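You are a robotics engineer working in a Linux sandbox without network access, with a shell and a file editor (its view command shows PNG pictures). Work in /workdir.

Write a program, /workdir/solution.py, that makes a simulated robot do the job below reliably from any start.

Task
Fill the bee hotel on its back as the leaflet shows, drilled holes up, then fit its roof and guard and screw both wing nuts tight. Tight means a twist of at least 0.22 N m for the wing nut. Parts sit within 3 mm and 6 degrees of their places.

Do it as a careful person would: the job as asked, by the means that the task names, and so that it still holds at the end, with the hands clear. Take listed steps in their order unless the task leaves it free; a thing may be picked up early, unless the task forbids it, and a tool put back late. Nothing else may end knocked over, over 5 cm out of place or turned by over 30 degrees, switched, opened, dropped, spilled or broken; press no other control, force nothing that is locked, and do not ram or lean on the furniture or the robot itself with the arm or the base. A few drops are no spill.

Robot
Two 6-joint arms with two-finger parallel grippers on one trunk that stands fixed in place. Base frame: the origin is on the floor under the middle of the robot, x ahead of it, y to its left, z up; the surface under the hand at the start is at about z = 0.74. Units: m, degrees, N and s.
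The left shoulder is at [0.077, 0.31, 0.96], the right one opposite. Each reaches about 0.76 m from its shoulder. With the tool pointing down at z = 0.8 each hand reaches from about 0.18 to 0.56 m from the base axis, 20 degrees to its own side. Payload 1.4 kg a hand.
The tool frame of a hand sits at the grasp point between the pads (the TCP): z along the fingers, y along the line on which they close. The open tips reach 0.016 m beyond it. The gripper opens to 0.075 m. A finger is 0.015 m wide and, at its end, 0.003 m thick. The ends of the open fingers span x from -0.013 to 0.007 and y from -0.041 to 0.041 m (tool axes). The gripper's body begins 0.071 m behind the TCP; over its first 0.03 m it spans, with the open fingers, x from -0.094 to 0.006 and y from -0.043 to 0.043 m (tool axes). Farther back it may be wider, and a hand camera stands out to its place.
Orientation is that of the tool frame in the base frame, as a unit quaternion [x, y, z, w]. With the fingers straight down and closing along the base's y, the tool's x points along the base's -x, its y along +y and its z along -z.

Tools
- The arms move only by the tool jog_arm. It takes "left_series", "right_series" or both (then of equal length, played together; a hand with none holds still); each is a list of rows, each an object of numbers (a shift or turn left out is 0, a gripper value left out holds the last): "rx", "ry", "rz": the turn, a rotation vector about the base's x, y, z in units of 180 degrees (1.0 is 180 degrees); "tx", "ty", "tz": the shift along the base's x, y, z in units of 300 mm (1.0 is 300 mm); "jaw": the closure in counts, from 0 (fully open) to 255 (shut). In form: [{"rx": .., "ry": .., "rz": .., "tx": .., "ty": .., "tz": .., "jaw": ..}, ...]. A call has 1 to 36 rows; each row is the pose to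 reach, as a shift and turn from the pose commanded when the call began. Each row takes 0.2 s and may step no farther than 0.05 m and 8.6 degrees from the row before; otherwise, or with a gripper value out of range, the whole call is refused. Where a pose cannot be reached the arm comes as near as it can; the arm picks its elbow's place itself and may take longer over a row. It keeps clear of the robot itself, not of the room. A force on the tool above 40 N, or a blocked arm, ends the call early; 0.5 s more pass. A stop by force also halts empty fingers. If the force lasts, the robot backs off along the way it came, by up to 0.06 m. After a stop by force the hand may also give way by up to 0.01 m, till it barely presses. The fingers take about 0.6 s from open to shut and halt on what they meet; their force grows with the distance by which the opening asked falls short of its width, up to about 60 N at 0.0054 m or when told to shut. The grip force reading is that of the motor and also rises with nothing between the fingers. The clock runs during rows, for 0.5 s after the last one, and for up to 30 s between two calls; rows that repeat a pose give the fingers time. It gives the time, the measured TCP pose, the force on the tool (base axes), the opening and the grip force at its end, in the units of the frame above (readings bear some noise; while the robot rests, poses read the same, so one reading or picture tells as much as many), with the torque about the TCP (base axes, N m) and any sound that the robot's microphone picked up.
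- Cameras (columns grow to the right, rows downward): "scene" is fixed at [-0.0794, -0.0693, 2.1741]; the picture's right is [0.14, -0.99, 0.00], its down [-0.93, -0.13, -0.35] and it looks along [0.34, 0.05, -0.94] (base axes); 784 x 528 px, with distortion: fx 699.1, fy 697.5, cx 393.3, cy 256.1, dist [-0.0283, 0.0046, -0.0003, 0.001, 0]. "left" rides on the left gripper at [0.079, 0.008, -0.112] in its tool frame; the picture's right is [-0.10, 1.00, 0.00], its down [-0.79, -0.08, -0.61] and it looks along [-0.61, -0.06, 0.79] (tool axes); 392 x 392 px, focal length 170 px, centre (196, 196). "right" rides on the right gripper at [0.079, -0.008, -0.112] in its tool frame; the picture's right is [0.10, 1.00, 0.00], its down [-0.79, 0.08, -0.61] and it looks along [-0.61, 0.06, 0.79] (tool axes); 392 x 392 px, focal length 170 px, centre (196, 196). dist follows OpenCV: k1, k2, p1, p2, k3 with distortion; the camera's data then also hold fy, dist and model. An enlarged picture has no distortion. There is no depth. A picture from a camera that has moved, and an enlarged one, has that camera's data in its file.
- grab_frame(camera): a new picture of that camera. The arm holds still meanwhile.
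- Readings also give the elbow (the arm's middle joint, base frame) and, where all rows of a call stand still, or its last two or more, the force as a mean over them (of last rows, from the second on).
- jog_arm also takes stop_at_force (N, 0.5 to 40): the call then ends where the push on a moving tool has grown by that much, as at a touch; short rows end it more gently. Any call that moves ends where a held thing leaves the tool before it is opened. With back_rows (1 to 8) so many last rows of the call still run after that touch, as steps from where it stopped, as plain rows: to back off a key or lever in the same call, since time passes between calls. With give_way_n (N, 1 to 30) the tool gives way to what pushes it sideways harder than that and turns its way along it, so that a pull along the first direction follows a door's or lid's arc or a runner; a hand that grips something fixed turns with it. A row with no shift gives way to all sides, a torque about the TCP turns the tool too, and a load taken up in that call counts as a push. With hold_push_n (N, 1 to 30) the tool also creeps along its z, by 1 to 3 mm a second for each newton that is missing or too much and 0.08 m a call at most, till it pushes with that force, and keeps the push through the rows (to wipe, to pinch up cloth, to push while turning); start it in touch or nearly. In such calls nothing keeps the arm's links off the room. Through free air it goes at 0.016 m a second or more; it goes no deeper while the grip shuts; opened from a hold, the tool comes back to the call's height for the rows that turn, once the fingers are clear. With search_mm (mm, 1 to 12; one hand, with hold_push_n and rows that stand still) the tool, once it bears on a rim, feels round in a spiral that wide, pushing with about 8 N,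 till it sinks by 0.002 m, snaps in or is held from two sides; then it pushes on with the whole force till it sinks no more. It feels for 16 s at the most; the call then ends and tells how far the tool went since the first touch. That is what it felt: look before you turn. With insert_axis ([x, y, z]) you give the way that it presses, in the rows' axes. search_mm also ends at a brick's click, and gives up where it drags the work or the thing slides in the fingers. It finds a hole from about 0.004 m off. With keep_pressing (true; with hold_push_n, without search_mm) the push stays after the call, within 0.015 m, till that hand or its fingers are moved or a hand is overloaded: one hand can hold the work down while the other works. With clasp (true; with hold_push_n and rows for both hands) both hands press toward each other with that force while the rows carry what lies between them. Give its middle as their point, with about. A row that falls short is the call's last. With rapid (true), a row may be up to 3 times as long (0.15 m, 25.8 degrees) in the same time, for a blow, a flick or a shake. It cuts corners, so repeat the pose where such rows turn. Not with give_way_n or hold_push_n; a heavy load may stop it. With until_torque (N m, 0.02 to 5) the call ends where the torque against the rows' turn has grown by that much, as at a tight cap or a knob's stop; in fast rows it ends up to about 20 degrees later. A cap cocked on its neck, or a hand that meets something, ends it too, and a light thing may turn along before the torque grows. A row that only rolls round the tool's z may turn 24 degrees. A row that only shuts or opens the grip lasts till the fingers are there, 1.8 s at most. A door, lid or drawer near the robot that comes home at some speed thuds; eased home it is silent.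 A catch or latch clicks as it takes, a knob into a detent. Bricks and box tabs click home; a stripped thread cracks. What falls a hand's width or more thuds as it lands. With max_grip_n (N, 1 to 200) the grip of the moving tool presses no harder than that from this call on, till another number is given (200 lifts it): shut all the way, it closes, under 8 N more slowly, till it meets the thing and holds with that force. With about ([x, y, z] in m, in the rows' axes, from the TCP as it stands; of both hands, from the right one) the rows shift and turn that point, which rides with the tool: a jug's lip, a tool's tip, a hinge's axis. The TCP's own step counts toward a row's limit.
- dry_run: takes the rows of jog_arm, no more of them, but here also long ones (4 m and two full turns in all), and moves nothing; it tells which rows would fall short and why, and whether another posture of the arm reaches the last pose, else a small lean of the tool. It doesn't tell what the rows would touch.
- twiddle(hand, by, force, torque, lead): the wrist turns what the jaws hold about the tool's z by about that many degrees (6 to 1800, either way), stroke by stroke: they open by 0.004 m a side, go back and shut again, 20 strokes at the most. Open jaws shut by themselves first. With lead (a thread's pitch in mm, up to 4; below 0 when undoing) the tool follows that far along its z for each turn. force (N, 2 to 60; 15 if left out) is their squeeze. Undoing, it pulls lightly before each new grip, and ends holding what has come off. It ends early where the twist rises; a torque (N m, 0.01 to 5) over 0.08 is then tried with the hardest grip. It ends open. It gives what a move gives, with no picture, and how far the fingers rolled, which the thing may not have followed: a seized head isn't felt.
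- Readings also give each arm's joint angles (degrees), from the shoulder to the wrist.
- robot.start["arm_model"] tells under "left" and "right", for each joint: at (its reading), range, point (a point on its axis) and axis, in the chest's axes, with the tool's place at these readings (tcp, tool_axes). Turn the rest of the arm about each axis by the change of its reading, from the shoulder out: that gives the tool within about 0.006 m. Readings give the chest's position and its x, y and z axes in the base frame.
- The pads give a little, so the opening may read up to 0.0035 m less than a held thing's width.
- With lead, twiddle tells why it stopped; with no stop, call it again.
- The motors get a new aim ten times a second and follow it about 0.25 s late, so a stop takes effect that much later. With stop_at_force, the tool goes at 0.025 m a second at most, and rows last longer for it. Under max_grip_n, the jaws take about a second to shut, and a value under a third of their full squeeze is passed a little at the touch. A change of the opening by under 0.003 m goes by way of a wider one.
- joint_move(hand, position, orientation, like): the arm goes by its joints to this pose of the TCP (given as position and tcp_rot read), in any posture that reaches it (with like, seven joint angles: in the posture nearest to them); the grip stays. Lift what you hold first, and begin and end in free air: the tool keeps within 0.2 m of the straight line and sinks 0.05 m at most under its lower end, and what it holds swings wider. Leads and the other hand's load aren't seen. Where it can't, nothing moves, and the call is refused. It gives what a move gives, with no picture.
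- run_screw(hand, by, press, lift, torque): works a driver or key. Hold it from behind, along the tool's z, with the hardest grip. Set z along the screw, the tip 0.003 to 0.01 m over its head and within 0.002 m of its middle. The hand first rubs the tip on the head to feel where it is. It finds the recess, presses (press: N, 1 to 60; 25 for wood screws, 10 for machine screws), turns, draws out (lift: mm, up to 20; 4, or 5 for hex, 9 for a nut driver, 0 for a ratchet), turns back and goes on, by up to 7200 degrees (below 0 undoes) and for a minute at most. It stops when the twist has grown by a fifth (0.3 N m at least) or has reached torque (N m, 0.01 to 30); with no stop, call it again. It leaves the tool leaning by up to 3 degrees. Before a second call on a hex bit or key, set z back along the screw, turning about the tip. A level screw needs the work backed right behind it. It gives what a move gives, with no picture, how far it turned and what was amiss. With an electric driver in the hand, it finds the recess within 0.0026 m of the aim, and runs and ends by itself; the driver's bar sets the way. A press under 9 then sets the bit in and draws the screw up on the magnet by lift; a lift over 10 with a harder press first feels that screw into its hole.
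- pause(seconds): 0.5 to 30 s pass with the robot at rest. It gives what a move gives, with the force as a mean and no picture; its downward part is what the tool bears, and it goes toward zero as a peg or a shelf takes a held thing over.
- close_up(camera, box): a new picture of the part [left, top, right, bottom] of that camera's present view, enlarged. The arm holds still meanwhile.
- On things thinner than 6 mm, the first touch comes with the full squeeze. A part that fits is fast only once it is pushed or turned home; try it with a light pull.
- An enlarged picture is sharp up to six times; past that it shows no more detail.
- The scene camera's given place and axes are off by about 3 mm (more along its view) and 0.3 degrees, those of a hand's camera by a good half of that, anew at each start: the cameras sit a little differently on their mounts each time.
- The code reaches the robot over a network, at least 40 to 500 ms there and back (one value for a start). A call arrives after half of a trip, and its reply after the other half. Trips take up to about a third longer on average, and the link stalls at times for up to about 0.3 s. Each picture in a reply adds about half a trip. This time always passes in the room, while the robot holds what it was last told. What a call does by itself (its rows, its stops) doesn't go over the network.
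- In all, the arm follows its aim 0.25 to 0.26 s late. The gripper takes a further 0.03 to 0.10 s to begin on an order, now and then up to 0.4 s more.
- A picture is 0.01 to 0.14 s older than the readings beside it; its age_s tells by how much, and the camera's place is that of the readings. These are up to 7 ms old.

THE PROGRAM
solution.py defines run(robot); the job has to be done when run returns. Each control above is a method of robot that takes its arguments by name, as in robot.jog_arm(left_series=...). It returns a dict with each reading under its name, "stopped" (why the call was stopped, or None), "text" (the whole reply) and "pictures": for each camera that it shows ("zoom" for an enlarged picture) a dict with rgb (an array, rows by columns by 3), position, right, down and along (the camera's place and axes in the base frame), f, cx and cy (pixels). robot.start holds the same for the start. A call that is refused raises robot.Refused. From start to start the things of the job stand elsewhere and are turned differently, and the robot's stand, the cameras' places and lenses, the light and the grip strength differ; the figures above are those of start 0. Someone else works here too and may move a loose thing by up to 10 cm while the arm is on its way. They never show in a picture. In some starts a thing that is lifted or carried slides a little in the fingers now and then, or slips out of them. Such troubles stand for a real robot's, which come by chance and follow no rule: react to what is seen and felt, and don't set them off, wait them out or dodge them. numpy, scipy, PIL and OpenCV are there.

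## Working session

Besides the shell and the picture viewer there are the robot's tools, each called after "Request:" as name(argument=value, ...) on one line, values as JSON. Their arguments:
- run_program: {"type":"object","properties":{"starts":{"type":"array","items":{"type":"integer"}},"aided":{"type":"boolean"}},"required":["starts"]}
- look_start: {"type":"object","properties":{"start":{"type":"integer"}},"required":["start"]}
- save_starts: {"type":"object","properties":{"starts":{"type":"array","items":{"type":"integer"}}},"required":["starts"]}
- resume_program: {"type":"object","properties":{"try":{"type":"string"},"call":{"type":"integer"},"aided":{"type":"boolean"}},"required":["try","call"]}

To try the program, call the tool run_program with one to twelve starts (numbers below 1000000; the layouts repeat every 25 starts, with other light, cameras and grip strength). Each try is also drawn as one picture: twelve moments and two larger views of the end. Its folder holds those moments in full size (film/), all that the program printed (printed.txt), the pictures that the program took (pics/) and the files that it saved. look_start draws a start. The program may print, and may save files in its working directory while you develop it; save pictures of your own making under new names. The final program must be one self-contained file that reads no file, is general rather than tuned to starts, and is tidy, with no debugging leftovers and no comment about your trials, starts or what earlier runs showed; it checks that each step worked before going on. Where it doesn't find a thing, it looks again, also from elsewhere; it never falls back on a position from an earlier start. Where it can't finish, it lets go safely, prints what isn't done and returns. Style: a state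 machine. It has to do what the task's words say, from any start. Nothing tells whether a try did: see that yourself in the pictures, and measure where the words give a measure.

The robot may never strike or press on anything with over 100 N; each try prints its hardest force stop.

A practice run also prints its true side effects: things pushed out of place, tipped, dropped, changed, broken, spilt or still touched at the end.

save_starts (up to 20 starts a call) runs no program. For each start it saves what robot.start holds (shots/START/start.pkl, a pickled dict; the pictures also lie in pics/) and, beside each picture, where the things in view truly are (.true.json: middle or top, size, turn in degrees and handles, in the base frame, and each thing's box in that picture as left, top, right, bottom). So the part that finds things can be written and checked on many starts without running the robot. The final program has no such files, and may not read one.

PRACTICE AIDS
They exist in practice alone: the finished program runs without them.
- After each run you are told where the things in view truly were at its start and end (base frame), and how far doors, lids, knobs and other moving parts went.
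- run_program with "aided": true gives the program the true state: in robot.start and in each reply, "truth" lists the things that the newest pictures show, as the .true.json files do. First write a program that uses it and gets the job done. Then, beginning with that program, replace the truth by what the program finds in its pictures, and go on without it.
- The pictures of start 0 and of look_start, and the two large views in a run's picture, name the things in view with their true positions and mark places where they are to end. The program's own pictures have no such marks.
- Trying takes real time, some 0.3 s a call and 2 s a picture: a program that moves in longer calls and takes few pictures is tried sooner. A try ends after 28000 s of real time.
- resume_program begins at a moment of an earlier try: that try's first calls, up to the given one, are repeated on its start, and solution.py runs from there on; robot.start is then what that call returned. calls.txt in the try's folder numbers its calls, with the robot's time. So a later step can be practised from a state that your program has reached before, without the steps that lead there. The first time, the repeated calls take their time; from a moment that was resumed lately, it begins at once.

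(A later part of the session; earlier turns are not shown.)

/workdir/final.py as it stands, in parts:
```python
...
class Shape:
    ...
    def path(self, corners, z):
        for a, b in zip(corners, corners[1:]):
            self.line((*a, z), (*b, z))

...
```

View /workdir/runs/043_start451/film.png

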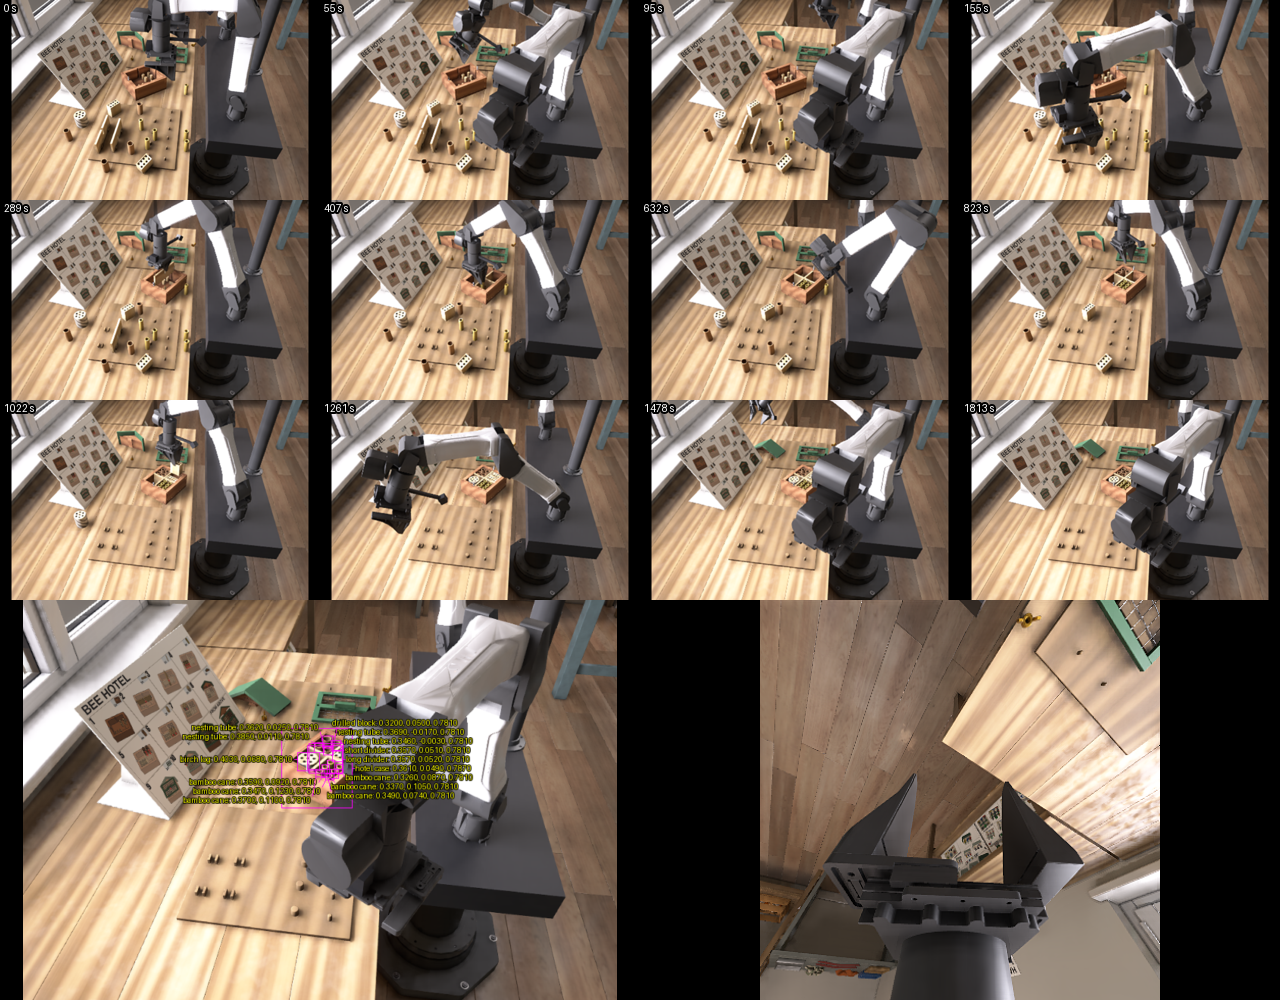

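View /workdir/runs/043_start461/film.png

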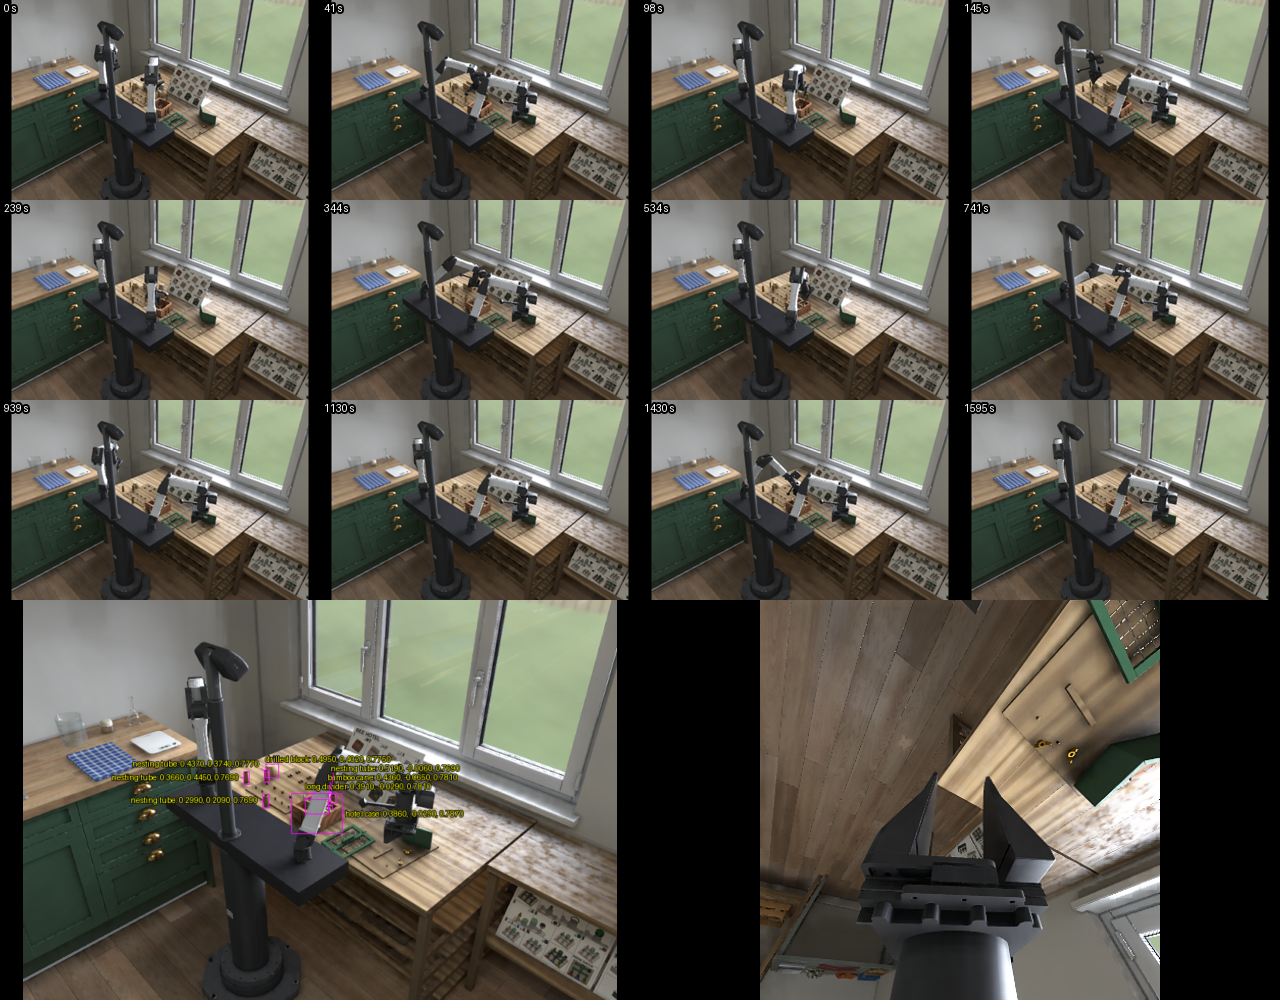

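```bash
cd /workdir; grep -n "plan\|SETBACK\|grasp\|found" runs/039_start411/log.txt | cut -c1-260 | head -70; ls runs/043_start461/pics | grep png | sort -n | tr '\n' ' ' | cut -c1-6000; grep -n "pause\|joint_move" runs/043_start461/calls.txt runs/043_start451/calls.txt
```

```text
000_left.png 000_right.png 000_scene.png 005_left.png 008_zoom.png 011_zoom.png 014_zoom.png 016_zoom.png 019_zoom.png 022_zoom.png 026_right.png 029_zoom.png 032_zoom.png 035_zoom.png 037_zoom.png 040_zoom.png 043_zoom.png 046_zoom.png 047_zoom.png 048_zoom.png 050_zoom.png 051_zoom.png 052_zoom.png 055_zoom.png 056_zoom.png 057_zoom.png 059_zoom.png 060_zoom.png 061_zoom.png 064_zoom.png 065_zoom.png 066_zoom.png 068_zoom.png 069_zoom.png 070_zoom.png 073_zoom.png 074_zoom.png 075_zoom.png 077_zoom.png 078_zoom.png 079_zoom.png 082_zoom.png 083_zoom.png 084_zoom.png 086_zoom.png 087_zoom.png 088_zoom.png 091_zoom.png 092_zoom.png 093_zoom.png 097_zoom.png 098_zoom.png 099_zoom.png 101_zoom.png 102_zoom.png 103_zoom.png 106_zoom.png 107_zoom.png 108_zoom.png 110_zoom.png 111_zoom.png 112_zoom.png 114_zoom.png 116_zoom.png 117_zoom.png 119_zoom.png 120_zoom.png 121_zoom.png 123_zoom.png 124_zoom.png 126_zoom.png 128_zoom.png 129_zoom.png 130_zoom.png 132_zoom.png 133_zoom.png 134_zoom.png 137_zoom.png 138_zoom.png 139_zoom.png 141_zoom.png 142_zoom.png 143_zoom.png 146_zoom.png 148_zoom.png 150_zoom.png 154_zoom.png 156_zoom.png 158_zoom.png 162_zoom.png 170_zoom.png 178_zoom.png 180_zoom.png 184_zoom.png 190_zoom.png 193_zoom.png 195_zoom.png 197_zoom.png 198_zoom.png 200_zoom.png 201_zoom.png 213_zoom.png 214_zoom.png 216_zoom.png 217_zoom.png 220_zoom.png 222_zoom.png 225_zoom.png 231_zoom.png 233_zoom.png 235_zoom.png 237_zoom.png 238_zoom.png 241_zoom.png 242_zoom.png 251_zoom.png 252_zoom.png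 254_zoom.png 257_zoom.png 260_zoom.png 265_zoom.png 267_zoom.png 270_zoom.png 272_zoom.png 273_zoom.png 282_zoom.png 283_zoom.png 287_zoom.png 289_zoom.png 292_zoom.png 298_zoom.png 300_zoom.png 302_zoom.png 304_zoom.png 305_zoom.png 308_zoom.png 310_zoom.png 312_zoom.png 313_zoom.png 315_zoom.png 317_zoom.png 330_zoom.png 331_zoom.png 335_zoom.png 337_zoom.png 340_zoom.png 345_zoom.png 347_zoom.png 349_zoom.png 352_zoom.png 353_zoom.png 355_zoom.png 356_zoom.png 365_zoom.png 366_zoom.png 368_zoom.png 370_zoom.png 375_zoom.png 380_zoom.png 382_zoom.png 384_zoom.png 386_zoom.png 387_zoom.png 396_zoom.png 397_zoom.png 399_zoom.png 401_zoom.png 405_zoom.png 410_zoom.png 413_zoom.png 415_zoom.png 417_zoom.png 418_zoom.png 420_zoom.png 421_zoom.png 430_zoom.png 431_zoom.png 433_zoom.png 435_zoom.png 440_zoom.png 446_zoom.png 448_zoom.png 450_zoom.png 451_zoom.png 452_zoom.png 454_zoom.png 455_zoom.png 456_zoom.png 458_zoom.png 459_zoom.png 461_zoom.png 463_zoom.png 464_zoom.png 465_zoom.png 467_zoom.png 468_zoom.png 469_zoom.png 471_zoom.png 472_zoom.png 473_zoom.png 475_zoom.png 476_zoom.png 477_zoom.png 479_zoom.png 480_zoom.png 481_zoom.png 483_zoom.png 484_zoom.png 485_zoom.png 487_zoom.png 488_zoom.png 489_zoom.png 491_zoom.png 492_zoom.png 493_zoom.png 496_zoom.png 497_zoom.png 498_zoom.png 501_zoom.png 502_zoom.png 503_zoom.png 505_zoom.png 506_zoom.png 507_zoom.png 509_zoom.png 510_zoom.png 511_zoom.png 513_zoom.png 514_zoom.png 515_zoom.png 517_zoom.png 518_zoom.png 519_zoom.png 521_zoom.png 522_zoom.png 523_zoom.png 525_zoom.png 526_zoom.png 527_zoom.png 529_zoom.png 530_zoom.png 531_zoom.png 533_zoom.png 534_zoom.png 535_zoom.png 537_zoom.png 538_zoom.png 539_zoom.png 542_zoom.png 543_zoom.png 544_zoom.png 546_zoom.png 547_zoom.png 548_zoom.png 550_zoom.png 551_zoom.png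 552_zoom.png 554_zoom.png 555_zoom.png 556_zoom.png 558_zoom.png 559_zoom.png 560_zoom.png 562_zoom.png 563_zoom.png 564_zoom.png 566_zoom.png 567_zoom.png 568_zoom.png 570_zoom.png 571_zoom.png 572_zoom.png 574_zoom.png 575_zoom.png 576_zoom.png 578_zoom.png 579_zoom.png 580_zoom.png 582_zoom.png 583_zoom.png 584_zoom.png 588_zoom.png 589_zoom.png 590_zoom.png 592_zoom.png 593_zoom.png 594_zoom.png 596_zoom.png 597_zoom.png 598_zoom.png 600_zoom.png 601_zoom.png 602_zoom.png 604_zoom.png 605_zoom.png 606_zoom.png 608_zoom.png 609_zoom.png 610_zoom.png 612_zoom.png 613_zoom.png 614_zoom.png 616_zoom.png 617_zoom.png 618_zoom.png 620_zoom.png 621_zoom.png 622_zoom.png 624_zoom.png 625_zoom.png 626_zoom.png 628_zoom.png 629_zoom.png 630_zoom.png 634_zoom.png 636_zoom.png 639_zoom.png 643_zoom.png 645_zoom.png 649_zoom.png 651_zoom.png 653_zoom.png 658_zoom.png 661_zoom.png 663_zoom.png 667_zoom.png 671_zoom.png 673_zoom.png 676_zoom.png 679_zoom.png 681_zoom.png 686_zoom.png 693_zoom.png 695_zoom.png 699_zoom.png 703_zoom.png 705_zoom.png 708_zoom.png 711_zoom.png 713_zoom.png 718_zoom.png 721_zoom.png 723_zoom.png 726_zoom.png 729_zoom.png 732_zoom.png 736_zoom.png 739_zoom.png 741_zoom.png 745_zoom.png 
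runs/043_start461/calls.txt:1:1 1.1 s joint_move
runs/043_start461/calls.txt:2:2 3.0 s joint_move
runs/043_start451/calls.txt:1:1 1.5 s joint_move
runs/043_start451/calls.txt:2:2 3.5 s joint_move
runs/043_start451/calls.txt:650:650 1143.9 s pause
runs/043_start451/calls.txt:653:653 1146.5 s joint_move
runs/043_start451/calls.txt:719:719 1229.6 s joint_movegrep: runs/039_start411/log.txt: No such file or directory
```

```bash
cd /workdir; cat src/planner.py
```

```text
from world import *

HOVER, LOOK_HEIGHT = 0.04, 0.011
SPARE_GAPS, RELEASE_GAP = (0.022, 0.011), 0.009
REGRIP_COST, MISFIT_COST = 9.0, 2.0
SMALL = 0.035
MEETING, PASSING_GAP, BACKED_OFF = vec(0.37, 0, 0.96), 0.035, pose(p=-0.045 * Z)
COMPARTMENTS = [(a * 0.055, b * 0.045, 0) for a in (-1, 1) for b in (-1, 1)]
FEET = CASE.shape.spheres[CASE.shape.spheres[:, 2] < 0.02] + (0, 0, 0.001, 0)
CASE_RIM = some(CASE.shape.points[CASE.shape.points[:, 2] == RIM], 80)
EAVES = placed(ROOF_PLACE.T, ROOF.shape.spheres[ROOF.shape.spheres[:, 2] < 0.02])


class Goals:
    """Poses at which a thing may be let go, with what each costs and the things that lie in its way."""

    def __init__(self, poses, costs, place=None, blockers=None):
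        self.poses, self.costs, self.place = np.array(poses).reshape(-1, 4, 4), np.array(costs, float), place
        self.blockers = blockers or [[]] * len(self.costs)

    def best(self, count, bias):
        chosen = cheapest(self.costs + bias, count)
        return Goals(self.poses[chosen], self.costs[chosen], self.place, [self.blockers[k] for k in chosen])


class Transfer:
    """One pick and one release. `frame` is the thing's own frame turned by a symmetry, `hand` the tool's pose in it."""

    def __init__(self, arm, thing, grip, frame, hand, gap, release):
        self.arm, self.thing, self.grip, self.frame, self.hand, self.gap = arm, thing, grip, frame, hand, gap
        self.release, self.cost, self.blockers = release, release.cost, list(release.blockers)

    @property
    def T(self):
        return self.thing.T @ self.frame @ self.hand


class Release:
    """Where a held thing is to be let go: in its place, or on the table when that is None."""

    def __init__(self, cost=np.inf, T=None, place=None, gap=None, blockers=()):
        self.cost, self.T, self.place, self.gap, self.blockers = cost, T, place, gap, blockers


def way_out(hands):
    """The direction in which open fingers leave a thing: upward, along their pads."""
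    closing = hands[..., :3, 1]
    up = Z - closing * closing[..., 2:]
    return up / np.linalg.norm(up, axis=-1, keepdims=True).clip(1e-6)


def lean_of(hands):
    return np.degrees(np.arccos(np.clip(-hands[..., 2, 2], -1, 1)))


def stretch(q):
    """The cost of a nearly straight elbow, with which the hand is least sure."""
    return excess(-np.nan_to_num(q[..., 2]), -WELL_BENT, 5)


def strain(arm, hands, lift, easy_lean, most_lean):
    """What each tool pose costs the arm, which also has to reach it lifted; infinite where it can't."""
    cost, lean = np.full(hands.shape[:-2], np.inf), lean_of(hands)
    keep = lean < most_lean
    q = arm.joints(hands[keep])
    margin = np.minimum(joint_margin(q), joint_margin(arm.joints(shifted(hands[keep], lift * Z))))
    effort = excess(-margin, -14, 7) + stretch(q) + (q[:, 5] / 150) ** 2 + (lean[keep] / easy_lean) ** 2
    cost[keep] = np.where(margin > 2.5, effort, np.inf)
    return cost


def blindness(arm, hand):
    """What it costs that the roof, held with the tool at `hand` in its frame, hides the case from the camera."""
    roof = Body(ROOF.shape, shifted(ROOF_PLACE.T, (ROOF_PLACE.entry + LOOK_HEIGHT) * Z))
    hidden = roof.hides((roof.T @ hand @ arm.camera)[:3, 3], CASE_RIM, 0.006)
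    return excess(hidden.mean(), 0.45, 0.04)


def cheapest(costs, count):
    order = np.argsort(costs, axis=None)[:count]
    return order[np.isfinite(costs.ravel()[order])]


class Planner:
    """Chooses the arm, the grip and the goal for the next move of a thing."""

    def __init__(self, world, arms):
        self.world, self.arms, self.failures = world, arms, []
        self.settled = self.covered = None

    def shun(self, hand):
        """Make poses like this one, at which a step has failed, dearer."""
        self.failures.append(hand)

    def shunned(self, hands):
        cost = np.zeros(hands.shape[:-2])
        for failed in self.failures:
            near = np.linalg.norm(hands[..., :3, 3] - failed[:3, 3], axis=-1) < 0.025
            cost += 2.0 * near * ((hands[..., :3, :3] * failed[:3, :3]).sum((-1, -2)) > 2.85)
        return cost

    def vacancy(self, place, *but):
        """What the room costs a part in its place, and the loose things that would first have to go."""
        seat = shifted(self.world.one(CASE).T @ place.T, 0.003 * Z)
        others = [other for other in self.world.without(*but, *self.world.hotel()) if other.kind is not TRUNK]
        cost, blockers = self.world.crowding(seat[None], place.kind.shape.spheres, others, roomy=0.004)
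        return cost[0], [other for other in blockers[0] if other.kind not in FIXED]

    def insertions(self, thing, place):
        seat, (cost, blockers) = self.world.one(CASE).T @ place.T, self.vacancy(place, thing)
        poses = [shifted(seat, height * Z) @ same for height in place.releases for same in place.turns]
        heights = np.array(place.releases)
        costs = np.repeat(cost + 60 * heights + excess(heights, place.catches[-1] - 0.0035, 0.002), len(place.turns))
        return Goals(poses, costs, place, [blockers] * len(poses))

    def rests(self, arm, thing):
        """Ways to set a thing down: upright, or if need be lying with its top toward the arm."""
        kind, poses, costs = thing.kind, [], []
        tilts = (0, -17, 17, -29, 29, -34, 34) if kind is NUT else (0,)
        standing = [(turn(X, tilt), range(0, 360, 15), REGRIP_COST + (tilt / 15) ** 2) for tilt in tilts]
        lying = [(R @ same, None, 2.5 * REGRIP_COST)
                 for R, _, _ in kind.postures[1:] for same in (UPRIGHT, turn(Z, 180))]
        for postures in filter(None, (standing, lying)):
            radius = max(np.linalg.norm(((kind.shape.corners - kind.shape.middle) @ R.T)[:, :2], axis=1).max()
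                         for R, _, _ in postures)
            for spot, spot_cost in self.world.spots(arm, thing, min(radius, SMALL), 6 if radius < SMALL else 40):
                for R, yaws, cost in postures:
                    facing = heading(ARM_BASE[arm.side] - spot) - heading(R[:, 2])
                    for yaw in yaws or facing + np.arange(-45, 46, 15):
                        poses.append(kind.resting(turn(Z, yaw) @ R, *spot))
                        costs.append(cost + spot_cost)
        goals = Goals(poses, costs)
        if poses and kind.shape.radius > 1.5 * SMALL:
            others = self.world.without(thing)
            room = gaps(shifted(goals.poses, 0.003 * Z), kind.shape.spheres, others + self.world.reserved)
            ground = np.array([other.kind in GROUND for other in others] + [False] * len(self.world.reserved))
            room += FAR_OFF * ground * (room > 0)
            goals.costs += np.where(room.min(1) > 0.006, REGRIP_COST + excess(-room.min(1), -0.02, 0.008), np.inf)
        return goals

    def pick_costs(self, arm, thing):
        """The tool poses for each grip, symmetry and skew, and what each costs before looking at the room."""
        kind = thing.kind
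        hands = thing.T @ kind.symmetries[:, None] @ np.array([grip.skewed for grip in kind.grips])[:, None]
        costs = strain(arm, hands, 0.03, 35, 60 if kind in DIVIDERS else 80) + self.shunned(hands)
        costs += (SKEWS / 9) ** 2 + (SKEWS != 0)
        return hands, costs + np.array([grip.cost for grip in kind.grips])[:, None, None]

    def roof_costs(self, poses):
        """For each pose of the case, the strain of bringing the roof there in one move."""
        best = np.full(len(poses), 30.0 * len(self.world.loose(ROOF)))
        for roof in self.world.loose(ROOF):
            for arm in self.arms:
                picks = self.pick_costs(arm, roof)[1].min((1, 2)) + [blindness(arm, grip.T) for grip in ROOF.grips]
                usable = cheapest(picks, 60)
                hands = poses[:, None] @ ROOF_PLACE.T @ np.array([grip.T for grip in ROOF.grips])[usable]
                costs = picks[usable] + strain(arm, hands, ROOF_PLACE.entry + LOOK_HEIGHT + 0.015, 15, 30)
                best = np.minimum(best, costs.min(1, initial=np.inf))
        return best

    def overhang(self, poses, spheres):
        """How far the spheres reach over the table's front edge at each pose."""
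        return TABLE_FRONT - carried(inv(self.world.one(BENCH).T) @ poses, spheres[:, :3])[..., 0].min(-1)

    def footing(self, poses, outline):
        """What the room costs the case at each pose, and the small things that would first have to go.

        The outline has to keep clear of the large things."""
        others = self.world.without(*self.world.hotel())
        large = [other for other in others if other.kind in (*GROUND, LEAFLET, ROOF, GUARD)]
        small = [other for other in others if other not in large and other.kind not in FIXED]
        costs, blockers = [], []
        for part in np.array_split(poses, len(poses) // 100 + 1) if len(poses) else ():
            firm, soft = gaps(part, outline, large).min(1), gaps(part, FEET, small, 0.05)
            costs += list(np.where(firm > 0.004, excess(-firm, -0.02, 0.009), np.inf)
                          + np.where(soft < 0.015, 6.0, excess(-soft, -0.05, 0.025)).sum(1))
            blockers += [[small[k] for k in np.flatnonzero(row)] for row in soft < 0.015]
        return np.array(costs), blockers

    def site_goals(self, poses):
        """How well the case would stand at the poses for the rest of the job."""
        def farthest(side, points):
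            return np.linalg.norm(carried(poses, points)[..., :2] - ARM_BASE[side][:2], axis=-1).max(-1)

        cost = excess(farthest("left", COMPARTMENTS), 0.46, 0.04) + excess(farthest("right", COMPARTMENTS), 0.48, 0.06)
        cost += excess(farthest("right", [(0, 0.125, 0)]), 0.47, 0.04)
        for stud in (vec(STUD_X, 0, 0), vec(-STUD_X, 0, 0)):
            cost += excess(np.minimum(*(farthest(side, [stud]) for side in ARM_BASE)), 0.43, 0.015)
        cost += excess(self.overhang(poses, FEET), -0.025, 0.012) + excess(self.overhang(poses, EAVES), -0.005, 0.02)
        room, blockers = self.footing(poses, np.vstack([FEET, EAVES]))
        roof = np.concatenate([self.roof_costs(part) for part in np.array_split(poses, len(poses) // 100 + 1)])
        return Goals(poses, cost + room + roof, None, blockers)

    def sites(self):
        """The best poses for the case in the lane between the tray and the parts board."""
        case, bench = self.world.one(CASE), self.world.one(BENCH)
        lane = [(x, y, 0) for x in np.arange(-0.11, 0.03, 0.015) for y in np.arange(-0.345, -0.23, 0.015)]
        turns = np.array([turn(Z, heading(bench.T[:, 0]) + yaw) for yaw in range(0, 360, 30)])
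        poses = np.array([pose(R, (*point[:2], TABLE)) for R in turns for point in apply(bench.T, lane)])
        return self.site_goals(poses).best(60, 1 - poses[:, :3, 0] @ case.T[:3, 0])

    def refuges(self):
        """Free poses near the case that keep it off the balls in `covered`, where something has to be got at."""
        case, steps = self.world.one(CASE), np.arange(-0.16, 0.161, 0.016)
        poses = np.array([pose(turn(Z, heading(case.T[:, 0]) + yaw), (*(case.T[:2, 3] + (x, y)), TABLE))
                          for x in steps for y in steps for yaw in (0, -30, 30, -60, 60)])
        beyond = np.abs((self.covered[:, :3] - poses[:, None, :3, 3]) @ poses[:, :3, :3]) - CASE.shape.half
        poses = poses[(beyond.max(2) > self.covered[:, 3]).all(1) & (self.overhang(poses, FEET) < -0.01)]
        room, blockers = self.footing(poses, FEET)
        return Goals(poses, room, None, blockers).best(60, 30 * np.linalg.norm(poses[:, :3, 3] - case.T[:3, 3], axis=1))

    def better_sites(self):
        """The sites to which the case should be moved; None if it may stay, which holds until it is found elsewhere.

        A tilted case has something under its raised side."""
        case = self.world.one(CASE)
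        if case.tilted:
            sole = placed(case.T, FEET * (1, 1, 0, 0))
            self.covered = sole[sole[:, 2] > TABLE + 0.6 * (sole[:, 2].max() - TABLE)] + (0, 0, 0, 0.01)
        if self.covered is not None:
            return self.refuges()
        if self.settled is None or norm(difference(case.T, self.settled) * np.repeat([1, 0.1], 3)) > 0.02:
            sites, bother = self.sites(), 4 if self.world.hotel() == [case] else 15
            if sites.costs.min(initial=np.inf) + bother < self.site_goals(case.T[None]).costs[0]:
                return sites
            self.settled = case.T
        return None

    def goal_strain(self, arm, goals, hand):
        """The cost of each goal for a thing held with the tool at `hand` in its frame, before looking at the room."""
        hands = goals.poses @ hand
        costs = goals.costs + self.shunned(hands)
        if arm.load is not None:
            costs += (3 - (hands[:, :3, :3] * arm.T[:3, :3]).sum((1, 2))) / 8
            costs += 0 if goals.place is None else MISFIT_COST * arm.load.misfits
        if goals.place is None:
            return costs + strain(arm, hands, HOVER, 35, 70)
        if goals.place is ROOF_PLACE:
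            costs += blindness(arm, hand)
        return costs + strain(arm, hands, goals.place.entry + LOOK_HEIGHT, 15, 33)

    def release(self, arm, thing, hand, width, options):
        """The best of the goals for a thing held with the tool at `hand` in its frame."""
        best = Release()
        others = self.world.without(*self.world.hotel()) if thing.kind is CASE else self.world.without(thing)
        for goals in options:
            costs = self.goal_strain(arm, goals, hand)
            chosen = cheapest(costs, 100)
            if len(chosen) and costs[chosen[0]] < best.cost:
                gap = min(width + (RELEASE_GAP if goals.place or thing.kind is NUT else SPARE_GAPS[0]), FULL_GAP)
                crowding, blockers = self.world.crowding(goals.poses[chosen] @ hand, arm.spheres(gap), others,
                                                         roomy=0.005 if goals.place else ROOMY)
                if arm.load is not None:
                    crowding[[bool(goals.blockers[k] + row) for k, row in zip(chosen, blockers)]] = np.inf
                k = np.argmin(costs[chosen] + crowding)
                if costs[chosen[k]] + crowding[k] < best.cost:
                    best = Release(costs[chosen[k]] + crowding[k], goals.poses[chosen[k]], goals.place, gap,
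                                   goals.blockers[chosen[k]] + blockers[k])
        return best

    def transfer(self, arm, thing, options, limit):
        """The cheapest pick and release by this arm, if there is one under the limit."""
        kind, best = thing.kind, None
        hands, picks = self.pick_costs(arm, thing)
        bounds = picks.min((1, 2))
        for k in np.flatnonzero(bounds < limit):
            bounds[k] += min(self.goal_strain(arm, goals, kind.grips[k].T).min(initial=np.inf) for goals in options)
        for k in np.argsort(bounds):
            if bounds[k] >= limit:
                break
            grip, chosen = kind.grips[k], cheapest(picks[k], 60)
            release = self.release(arm, thing, grip.T, grip.width, options)
            for gap in sorted({min(grip.width + spare, FULL_GAP) for spare in SPARE_GAPS}, reverse=True):
                if release.cost + picks[k].min() >= limit:
                    break
                poses = hands[k].reshape(-1, 4, 4)[chosen]
                crowding, blockers = self.world.crowding(poses, arm.spheres(gap), self.world.without(), thing)
                costs = picks[k].ravel()[chosen] + crowding + release.cost
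                j = np.argmin(costs)
                if costs[j] < limit:
                    same, skew = divmod(chosen[j], len(SKEWS))
                    best = Transfer(arm, thing, grip, kind.symmetries[same], grip.skewed[skew], gap, release)
                    best.cost = limit = costs[j]
                    best.blockers += blockers[j]
        return best

    def meeting(self, giver, taker):
        """How one arm passes its load to the other: its pose in the air, the new grip and that hand's pose on it."""
        def effort(arm, hands):
            return strain(arm, hands, 0.03, 50, 85) + excess(-MIRROR[arm.side] * hands[..., 1, 2], -0.5, 0.2)

        kind, hold = giver.load.thing.kind, inv(giver.load.T)
        narrower = [grip for grip in kind.grips if grip.width < giver.load.width]
        grips = [(grip, same @ grip.T) for grip in narrower for same in kind.symmetries]
        hands = np.array([hand for _, hand in grips])
        poses = np.array([pose(turn(Z, yaw) @ turn(X, tilt) @ turn(Y, pitch), MEETING) for yaw in range(0, 360, 15)
                          for tilt in (-60, -45, -30, 30, 45, 60) for pitch in (-25, 0, 25)])
        giving = [Body(WRIST.shape, hold), Body(giver.body.shape, hold)]
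        room = gaps(hands, taker.spheres(PASSING_GAP), giving, 0.04).min(1)
        costs = effort(giver, poses @ hold)[:, None] + effort(taker, poses[:, None] @ hands)
        costs += excess(-room, -0.04, 0.01) + self.shunned(poses[:, None] @ hands) + [grip.cost for grip, _ in grips]
        for k in cheapest(costs, 40):
            T, (grip, hand) = poses[k // len(grips)], grips[k % len(grips)]
            start = taker.joints(T @ hand @ BACKED_OFF)
            if self.world.route(taker, start, PASSING_GAP, [Thing(WRIST, T @ hold), Thing(kind, T)]) is not None:
                self.shun(T @ hand)
                return T, grip, hand
        raise Setback(f"the {kind.name} can't be passed to the other hand")

    def options(self, arm, thing, place, sites):
        """The goals for a thing: its place, if that is due, and spots on the table; for the case, its sites."""
        if thing.kind is CASE:
            return [sites]
        return ([self.insertions(thing, place)] if place else []) + [self.rests(arm, thing)]

    def best(self, things, place=None, sites=None):
        """The cheapest transfer of any of the things, by either arm."""
        best = None
        pairs = [(norm((thing.middle - ARM_BASE[arm.side])[:2]), thing, arm) for thing in things for arm in self.arms]
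        pairs = sorted((entry for entry in pairs if entry[0] < 0.79), key=lambda entry: abs(entry[0] - 0.35))
        for direct in (True, False) if place else (False,):
            for _, thing, arm in pairs:
                limit = best.cost if best else 200.0
                if direct or limit > REGRIP_COST + 2:
                    options = [self.insertions(thing, place)] if direct else self.options(arm, thing, None, sites)
                    best = self.transfer(arm, thing, options, limit) or best
        return best
```

```bash
cd /workdir; cat > exp/mont.py <<'EOF'
import sys,glob,os,cv2,numpy as np
run,a,b=sys.argv[1],int(sys.argv[2]),int(sys.argv[3]); cols=int(sys.argv[4]) if len(sys.argv)>4 else 5
fs=sorted((int(os.path.basename(f).split('_')[0]),f) for f in glob.glob('/workdir/runs/%s/pics/*.png'%run))
fs=[(n,f) for n,f in fs if a<=n<=b]; w=1000//cols; ims=[]
for n,f in fs:
    im=cv2.resize(cv2.imread(f),(w,w),interpolation=cv2.INTER_AREA); cv2.putText(im,str(n),(3,16),0,.55,(0,255,255),2); ims.append(im)
while len(ims)%cols: ims.append(ims[0]*0)
cv2.imwrite('/workdir/v/'+(sys.argv[5] if len(sys.argv)>5 else 'a')+'.png',np.vstack([np.hstack(ims[i:i+cols]) for i in range(0,len(ims),cols)]))
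EOF
python exp/mont.py 043_start461 632 745 6 a; python exp/mont.py 043_start461 430 455 4 b; sed -n 630,660p runs/043_start451/calls.txt | tr '\n' ';'; ls runs/043_start451/pics | grep png | sort -n | awk -F_ '$1>660 && $1<730' | tr '\n' ' '; cat runs/043_start461/pics/745_zoom.json; ls runs | grep "start\(11\|36\|61\|86\|111\|136\|161\|186\|211\|236\|261\|286\|311\)$"
```

```text
630 1110.2 s jog_arm;631 1111.6 s jog_arm;632 1112.8 s jog_arm;633 1114.6 s jog_arm;634 1115.8 s jog_arm;635 1115.8 s close_up;636 1116.2 s close_up;637 1120.2 s jog_arm;638 1124.2 s jog_arm;639 1124.3 s close_up;640 1127.9 s jog_arm;641 1128.0 s close_up;642 1129.9 s jog_arm;643 1133.2 s jog_arm;644 1133.2 s close_up;645 1135.5 s jog_arm;646 1136.5 s jog_arm;647 1138.1 s jog_arm;648 1139.7 s jog_arm;649 1141.8 s jog_arm;650 1143.9 s pause;651 1144.9 s jog_arm;652 1145.7 s jog_arm;653 1146.5 s joint_move;654 1149.5 s jog_arm;655 1149.6 s close_up;656 1153.1 s jog_arm;657 1153.2 s close_up;658 1157.8 s jog_arm;659 1157.9 s close_up;660 1161.5 s jog_arm;662_zoom.png 663_zoom.png 665_zoom.png 666_zoom.png 674_zoom.png 675_zoom.png 678_zoom.png 680_zoom.png 689_zoom.png 690_zoom.png 693_zoom.png 695_zoom.png 698_zoom.png 710_zoom.png 712_zoom.png 714_zoom.png 716_zoom.png 718_zoom.png 720_zoom.png 722_zoom.png 724_zoom.png 726_zoom.png 728_zoom.png {"position": [0.424, 0.1038, 0.8945], "right": [0.9647, -0.0343, -0.2613], "down": [0.2505, -0.1889, 0.9495], "along": [-0.0819, -0.9814, -0.1736], "f": 756.1, "cx": 185.8, "cy": 362.2, "age_s": 0.024}012_start36
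015_start36
027_start36
028_start36
034_start136
035_start211
035_start236
038_start311
```

View /workdir/v/a.png

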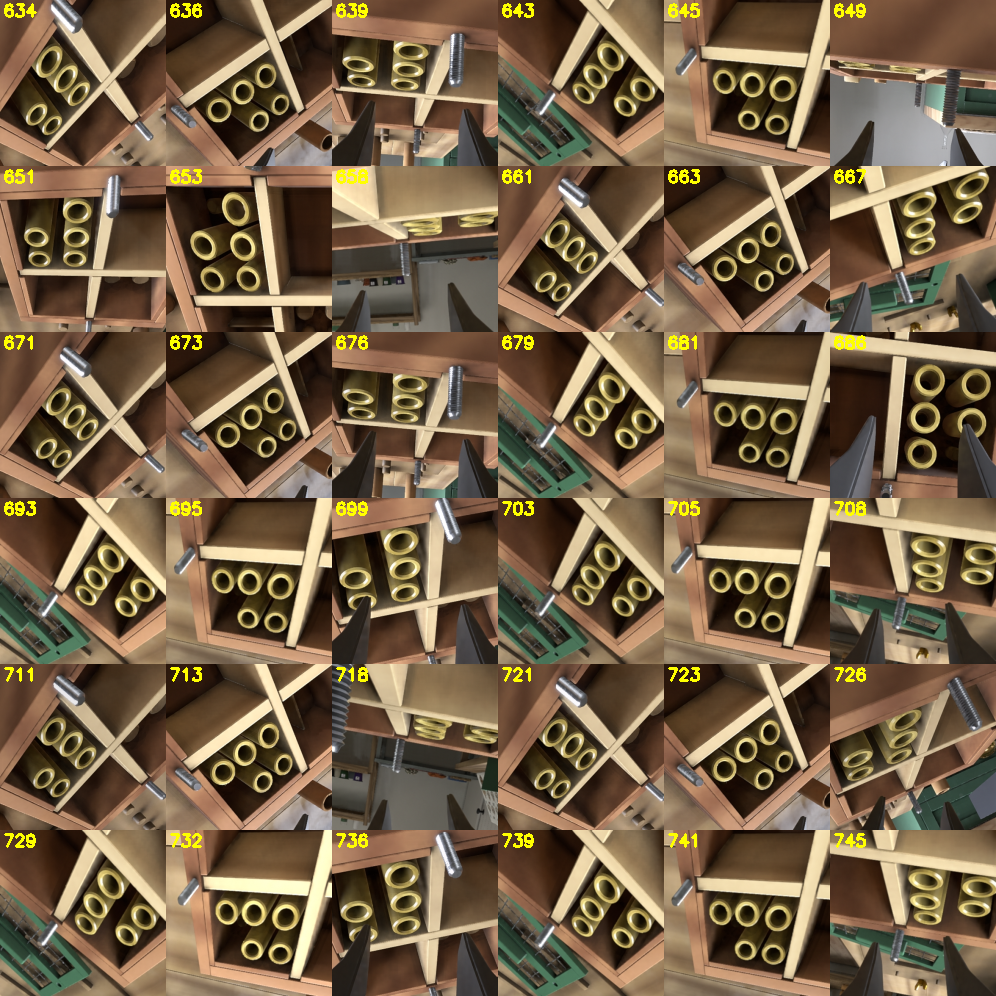

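View /workdir/v/b.png

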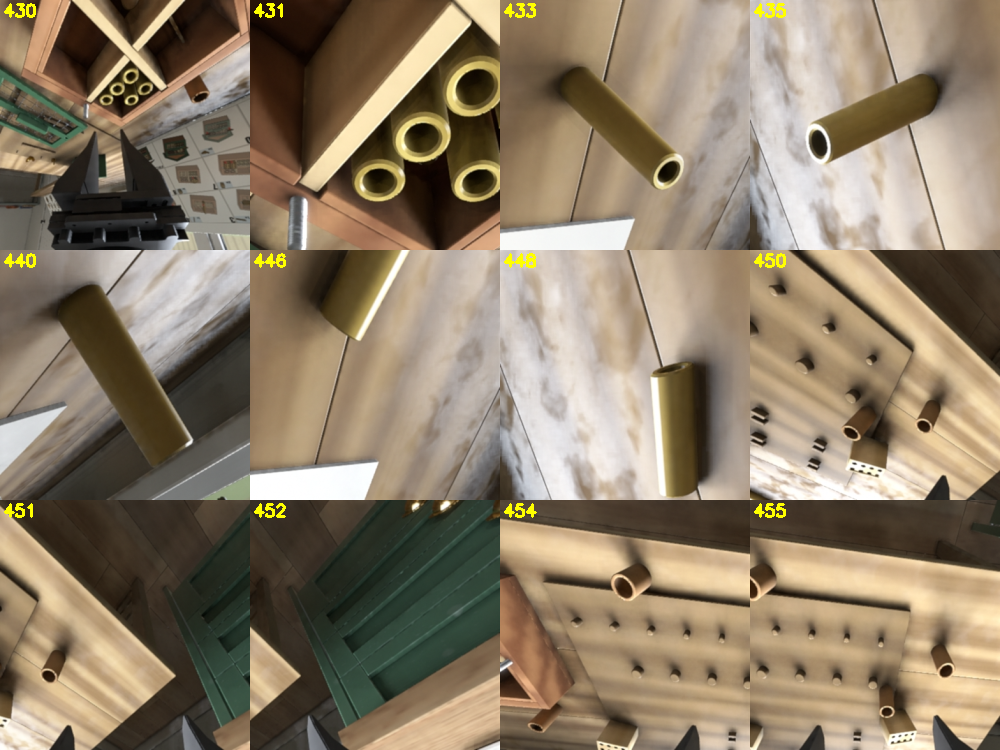

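```bash
cd /workdir; for r in 038_start311 035_start211 035_start236 034_start136; do echo $r; grep -A8 "plan l bamboo cane (0.7[4-9]" runs/$r/log.txt | cut -c1-220 | head -14; done; sed -n 392,412p runs/043_start461/calls.txt | tr '\n' ';'; cat runs/043_start461/pics/440_zoom.json; echo; python exp/mont.py 043_start451 690 730 4 a; grep -n "def pipe_grips" -B2 -A16 src/kinds.py; grep -n "def roof_grips" -A22 src/kinds.py; grep -n "def roof_shape" -A32 src/things.py; sed -n 1,62p src/kinds.py
```

```text
038_start311
035_start211
035_start236
034_start136
    plan l bamboo cane (0.797 0.224 0.769) yaw -0 tilt 0 r0.74 lean 68 skew 28 gap 40 -> spot (0.38 0.13) yaw -45 tilt 0 lean 65 cost 33.5 0.1s
INSPECT 703 t1069 cpu139 #7
    again 708 q1.03 2 [ 9.1 -1.6 -4.6  1.   0.5 -0. ]
    plan NONE
CHOOSE 708 t1108 cpu140 #7
    plan NONE
SURVEY 708 t1108 cpu140 #7
    again 797 q0.89 66 [ 0.1 -0.   0.3  0.1  0.1 -0. ]
    found tray(0.470 0.241 t1 q0.55), leaflet(0.753 -0.062 t0 q0.92), board(0.461 -0.364 t1 q0.57), guard(0.349 -0.256 t6 q0.93), roof(0.558 -0.416 t0 q0.90), tube(0.298 0.210 t0 q0.99), tube(0.434 0.377 t0 q0.96), block
392 743.8 s jog_arm;393 747.1 s jog_arm;394 747.2 s close_up;395 749.4 s jog_arm;396 752.5 s jog_arm;397 753.3 s jog_arm;398 756.0 s jog_arm;399 759.0 s jog_arm;400 759.2 s close_up;401 764.8 s jog_arm;402 765.0 s close_up;403 771.4 s jog_arm;404 771.5 s close_up;405 771.8 s close_up;406 772.0 s close_up;407 775.3 s jog_arm;408 775.5 s close_up;409 775.7 s close_up;410 775.9 s close_up;411 779.3 s jog_arm;412 779.4 s close_up;{"position": [0.6852, 0.3007, 0.7961], "right": [0.495, 0.7072, 0.5049], "down": [-0.4814, -0.2604, 0.8368], "along": [0.7233, -0.6573, 0.2116], "f": 593.6, "cx": 254.4, "cy": 476.6, "age_s": 0.028}
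28-
29-
30:def pipe_grips(width):
31-    """Pinches near the top, and with the very tips for a pipe at the end of the arm's reach."""
32-    far = [Grip(width, (0, 0, LENGTH - 0.003), 0, slant, 0.014, 5.0) for slant in range(56, 79, 2)]
33-    return top_grips({0: width}) + far
34-
35-
36-def divider_grips():
37-    """Pinches at the top edge, and from edge to edge for a divider that has fallen flat."""
38-    grips = [Grip(0.0078, (x, 0, LENGTH - depth), 0, slant, cost=cost + abs(x) * 50)
39-             for x in (-0.04, -0.02, -0.012, 0.012, 0.02, 0.04) for slant in range(-30, 31, 10)
40-             for depth, cost in ((0.011, 0), (0.005, 0.5))]
41-    flat = [Grip(LENGTH, (x, -LENGTH / 2, 0), way, slant, 0.013 + slant / 16000, 6 - abs(x) * 80, pose(ON_EDGE.T))
42-            for x in (-0.05, -0.035, -0.02, 0.02, 0.035, 0.05) for way in (0, 180) for slant in range(0, 51, 10)]
43-    return grips + flat
44-
45-
46-def case_grips():
54:def roof_grips():
55-    grips = []
56-    for a in (-1, 1):
57-        along = unit([a * ROOF_FOOT, -ROOF_APEX, 0])
58-        ridge = vec(0, ROOF_APEX + ROOF_BOARD / abs(along[0]) / 2, ROOF_TOP - 0.011)
59-        grips += [Grip(ROOF_BOARD, ridge + away * along, heading(along) + back, slant, cost=40 * away)
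60-                  for away in (0.025, 0.04, 0.055) for back in (0, 180) for slant in range(-30, 51, 10)]
61-    return grips
62-
63-
64-def nut_grips():
65-    """Pinches across the hub. A nut on its side is pinched along its axis, or less surely from wing to wing."""
66-    grips = [Grip(0.0144, (0, 0, 0.011), 0, slant) for slant in range(-60, 61, 10)]
67-    grips += [Grip(0.0115, (0, -0.0058, 0), way, slant, 0.018, 0.5, pose(ON_EDGE.T))
68-              for way in (0, 180) for slant in range(-40, 41, 10)]
69-    grips += [Grip(0.0354, (0, 0, 0.0135), 90, way * slant, 0.0125, 10)
70-              for way in (-1, 1) for slant in range(50, 141, 10)]
71-    return grips + [Grip(0.0346, (0, -0.0145, -0.005), way, slant, 0.0138 + abs(slant) / 16000, 15, pose(R.T))
72-                    for R in ON_A_WING for way in (90, 270) for slant in range(-20, 61, 10)]
73-
74-
75-class Kind:
76-    """A sort of thing. A posture is a way in which it rests, the turns about the vertical that look different,
78:def roof_shape():
79-    s = Shape(0.005)
80-    s.prism([(-ROOF_FOOT, 0), (ROOF_FOOT, 0), (0, ROOF_APEX)], 0, 0.06)
81-    s.prism([(-0.0103, 0), (-0.0157, -0.009), (0.0157, -0.009), (0.0103, 0)], TONGUE_FOOT, 0.06)
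82-    out = unit([ROOF_APEX, ROOF_FOOT])
83-    end = vec(0.0983, ROOF_APEX * (1 - 0.0983 / ROOF_FOOT))
84-    for a in (-1, 1):
85-        s.prism([(0, ROOF_APEX), end * (a, 1), (end + out * ROOF_BOARD) * (a, 1),
86-                 (0, ROOF_APEX + ROOF_BOARD / out[1])], 0, ROOF_TOP)
87-    return s
88-
89-
90-def guard_shape():
91-    s = Shape(0.005)
92-    outer, inner, bar = (0.0868, 0.0719), (0.0712, 0.0602), 0.009
93-    for z in (0, GUARD_PLATE):
94-        s.path([(a * outer[0], b * outer[1]) for a, b in ((1, 1), (-1, 1), (-1, -1), (1, -1), (1, 1))], z)
95-        for b in (-1, 1):
96-            window = ((1, bar), (-1, bar), (-1, inner[1]), (1, inner[1]), (1, bar))
97-            s.path([(a * inner[0], b * y) for a, y in window], z)
98-    for a in (-1, 1):
99-        s.box(a * inner[0], a * outer[0], -outer[1], outer[1], 0, GUARD_PLATE, False)
100-        s.box(-outer[0], outer[0], a * inner[1], a * outer[1], 0, GUARD_PLATE, False)
101-        s.ring(a * STUD_X, 0, GUARD_PLATE, 0.0035)
102-    s.box(-outer[0], outer[0], -bar, bar, 0, GUARD_PLATE, False)
103-    s.box(-0.0287, 0.0287, -0.0056, 0.0056, GUARD_PLATE, 0.0223)
104-    return s
105-
106-
107-def nut_shape():
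108-    s = Shape(0.002)
109-    s.cylinder(0, 0, 0.0072, 0, 0.0115)
110-    for z in (0, 0.0115):
from things import *

UPRIGHT, LYING, ON_EDGE = np.eye(3), turn(Y, 90), turn(X, 90)
ON_A_WING, ON_BOTH_WINGS = [ON_EDGE @ turn(Z, roll) for roll in (-18.5, 18.5)], turn(X, 122)
END_OVER_END = pose(turn(Y, 180), LENGTH * Z)
HALF_TURN = range(0, 180, 12)
SKEWS = vec(0, -7, 7, -14, 14, -21, 21, -28, 28)


class Grip:
    """A pinch at a point of a thing, which lies `beyond` the TCP. The fingers slant from its axis toward `way`.

    T is the hand's pose in the thing's frame. Shut from a skewed pose, the pads turn the thing to match."""

    def __init__(self, width, point, way, slant, beyond=0.008, cost=0.0, frame=np.eye(4)):
        R, point = tool_axes(way, slant), vec(*point)
        T = pose(R, point - beyond * R[:, 2])
        self.skewed = frame @ np.array([turned(T, turn(cross(R[:, 1], Z), skew), point) for skew in SKEWS])
        self.T, self.width, self.cost = self.skewed[0], width, cost


def top_grips(widths, frames=(np.eye(4),)):
    """Pinches near the top of a filling, for its width across each way."""
    depths = ((0.004, 0.008, 0.4), (0.008, 0.011, 0.8), (0.018, 0.0105, 0.2), (0.018, 0.006, 0.0))
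    return [Grip(width, (0, 0, LENGTH - depth), way, slant, beyond, cost + 40 * (width - min(widths.values())), frame)
            for way, width in widths.items() for frame in frames for slant in range(-90, 91, 5)
            for depth, beyond, cost in depths]


def pipe_grips(width):
    """Pinches near the top, and with the very tips for a pipe at the end of the arm's reach."""
    far = [Grip(width, (0, 0, LENGTH - 0.003), 0, slant, 0.014, 5.0) for slant in range(56, 79, 2)]
    return top_grips({0: width}) + far


def divider_grips():
    """Pinches at the top edge, and from edge to edge for a divider that has fallen flat."""
    grips = [Grip(0.0078, (x, 0, LENGTH - depth), 0, slant, cost=cost + abs(x) * 50)
             for x in (-0.04, -0.02, -0.012, 0.012, 0.02, 0.04) for slant in range(-30, 31, 10)
             for depth, cost in ((0.011, 0), (0.005, 0.5))]
    flat = [Grip(LENGTH, (x, -LENGTH / 2, 0), way, slant, 0.013 + slant / 16000, 6 - abs(x) * 80, pose(ON_EDGE.T))
            for x in (-0.05, -0.035, -0.02, 0.02, 0.035, 0.05) for way in (0, 180) for slant in range(0, 51, 10)]
    return grips + flat


def case_grips():
    spots = [(0.0157, (x, b * 0.0662), 0) for x in (-0.04, -0.014, 0.014, 0.04) for b in (-1, 1)]
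    spots += [(0.0159, (a * 0.077, y), 90) for y in (-0.03, 0.03) for a in (-1, 1)]
    return [Grip(width, (*point, RIM - depth), way + back, slant, cost=cost + 30 * min(map(abs, point)))
            for width, point, way in spots for back in (0, 180) for slant in range(-20, 41, 10)
            for depth, cost in ((0.014, 0), (0.004, 4))]


def roof_grips():
    grips = []
    for a in (-1, 1):
        along = unit([a * ROOF_FOOT, -ROOF_APEX, 0])
        ridge = vec(0, ROOF_APEX + ROOF_BOARD / abs(along[0]) / 2, ROOF_TOP - 0.011)
        grips += [Grip(ROOF_BOARD, ridge + away * along, heading(along) + back, slant, cost=40 * away)
                  for away in (0.025, 0.04, 0.055) for back in (0, 180) for slant in range(-30, 51, 10)]
    return grips
```

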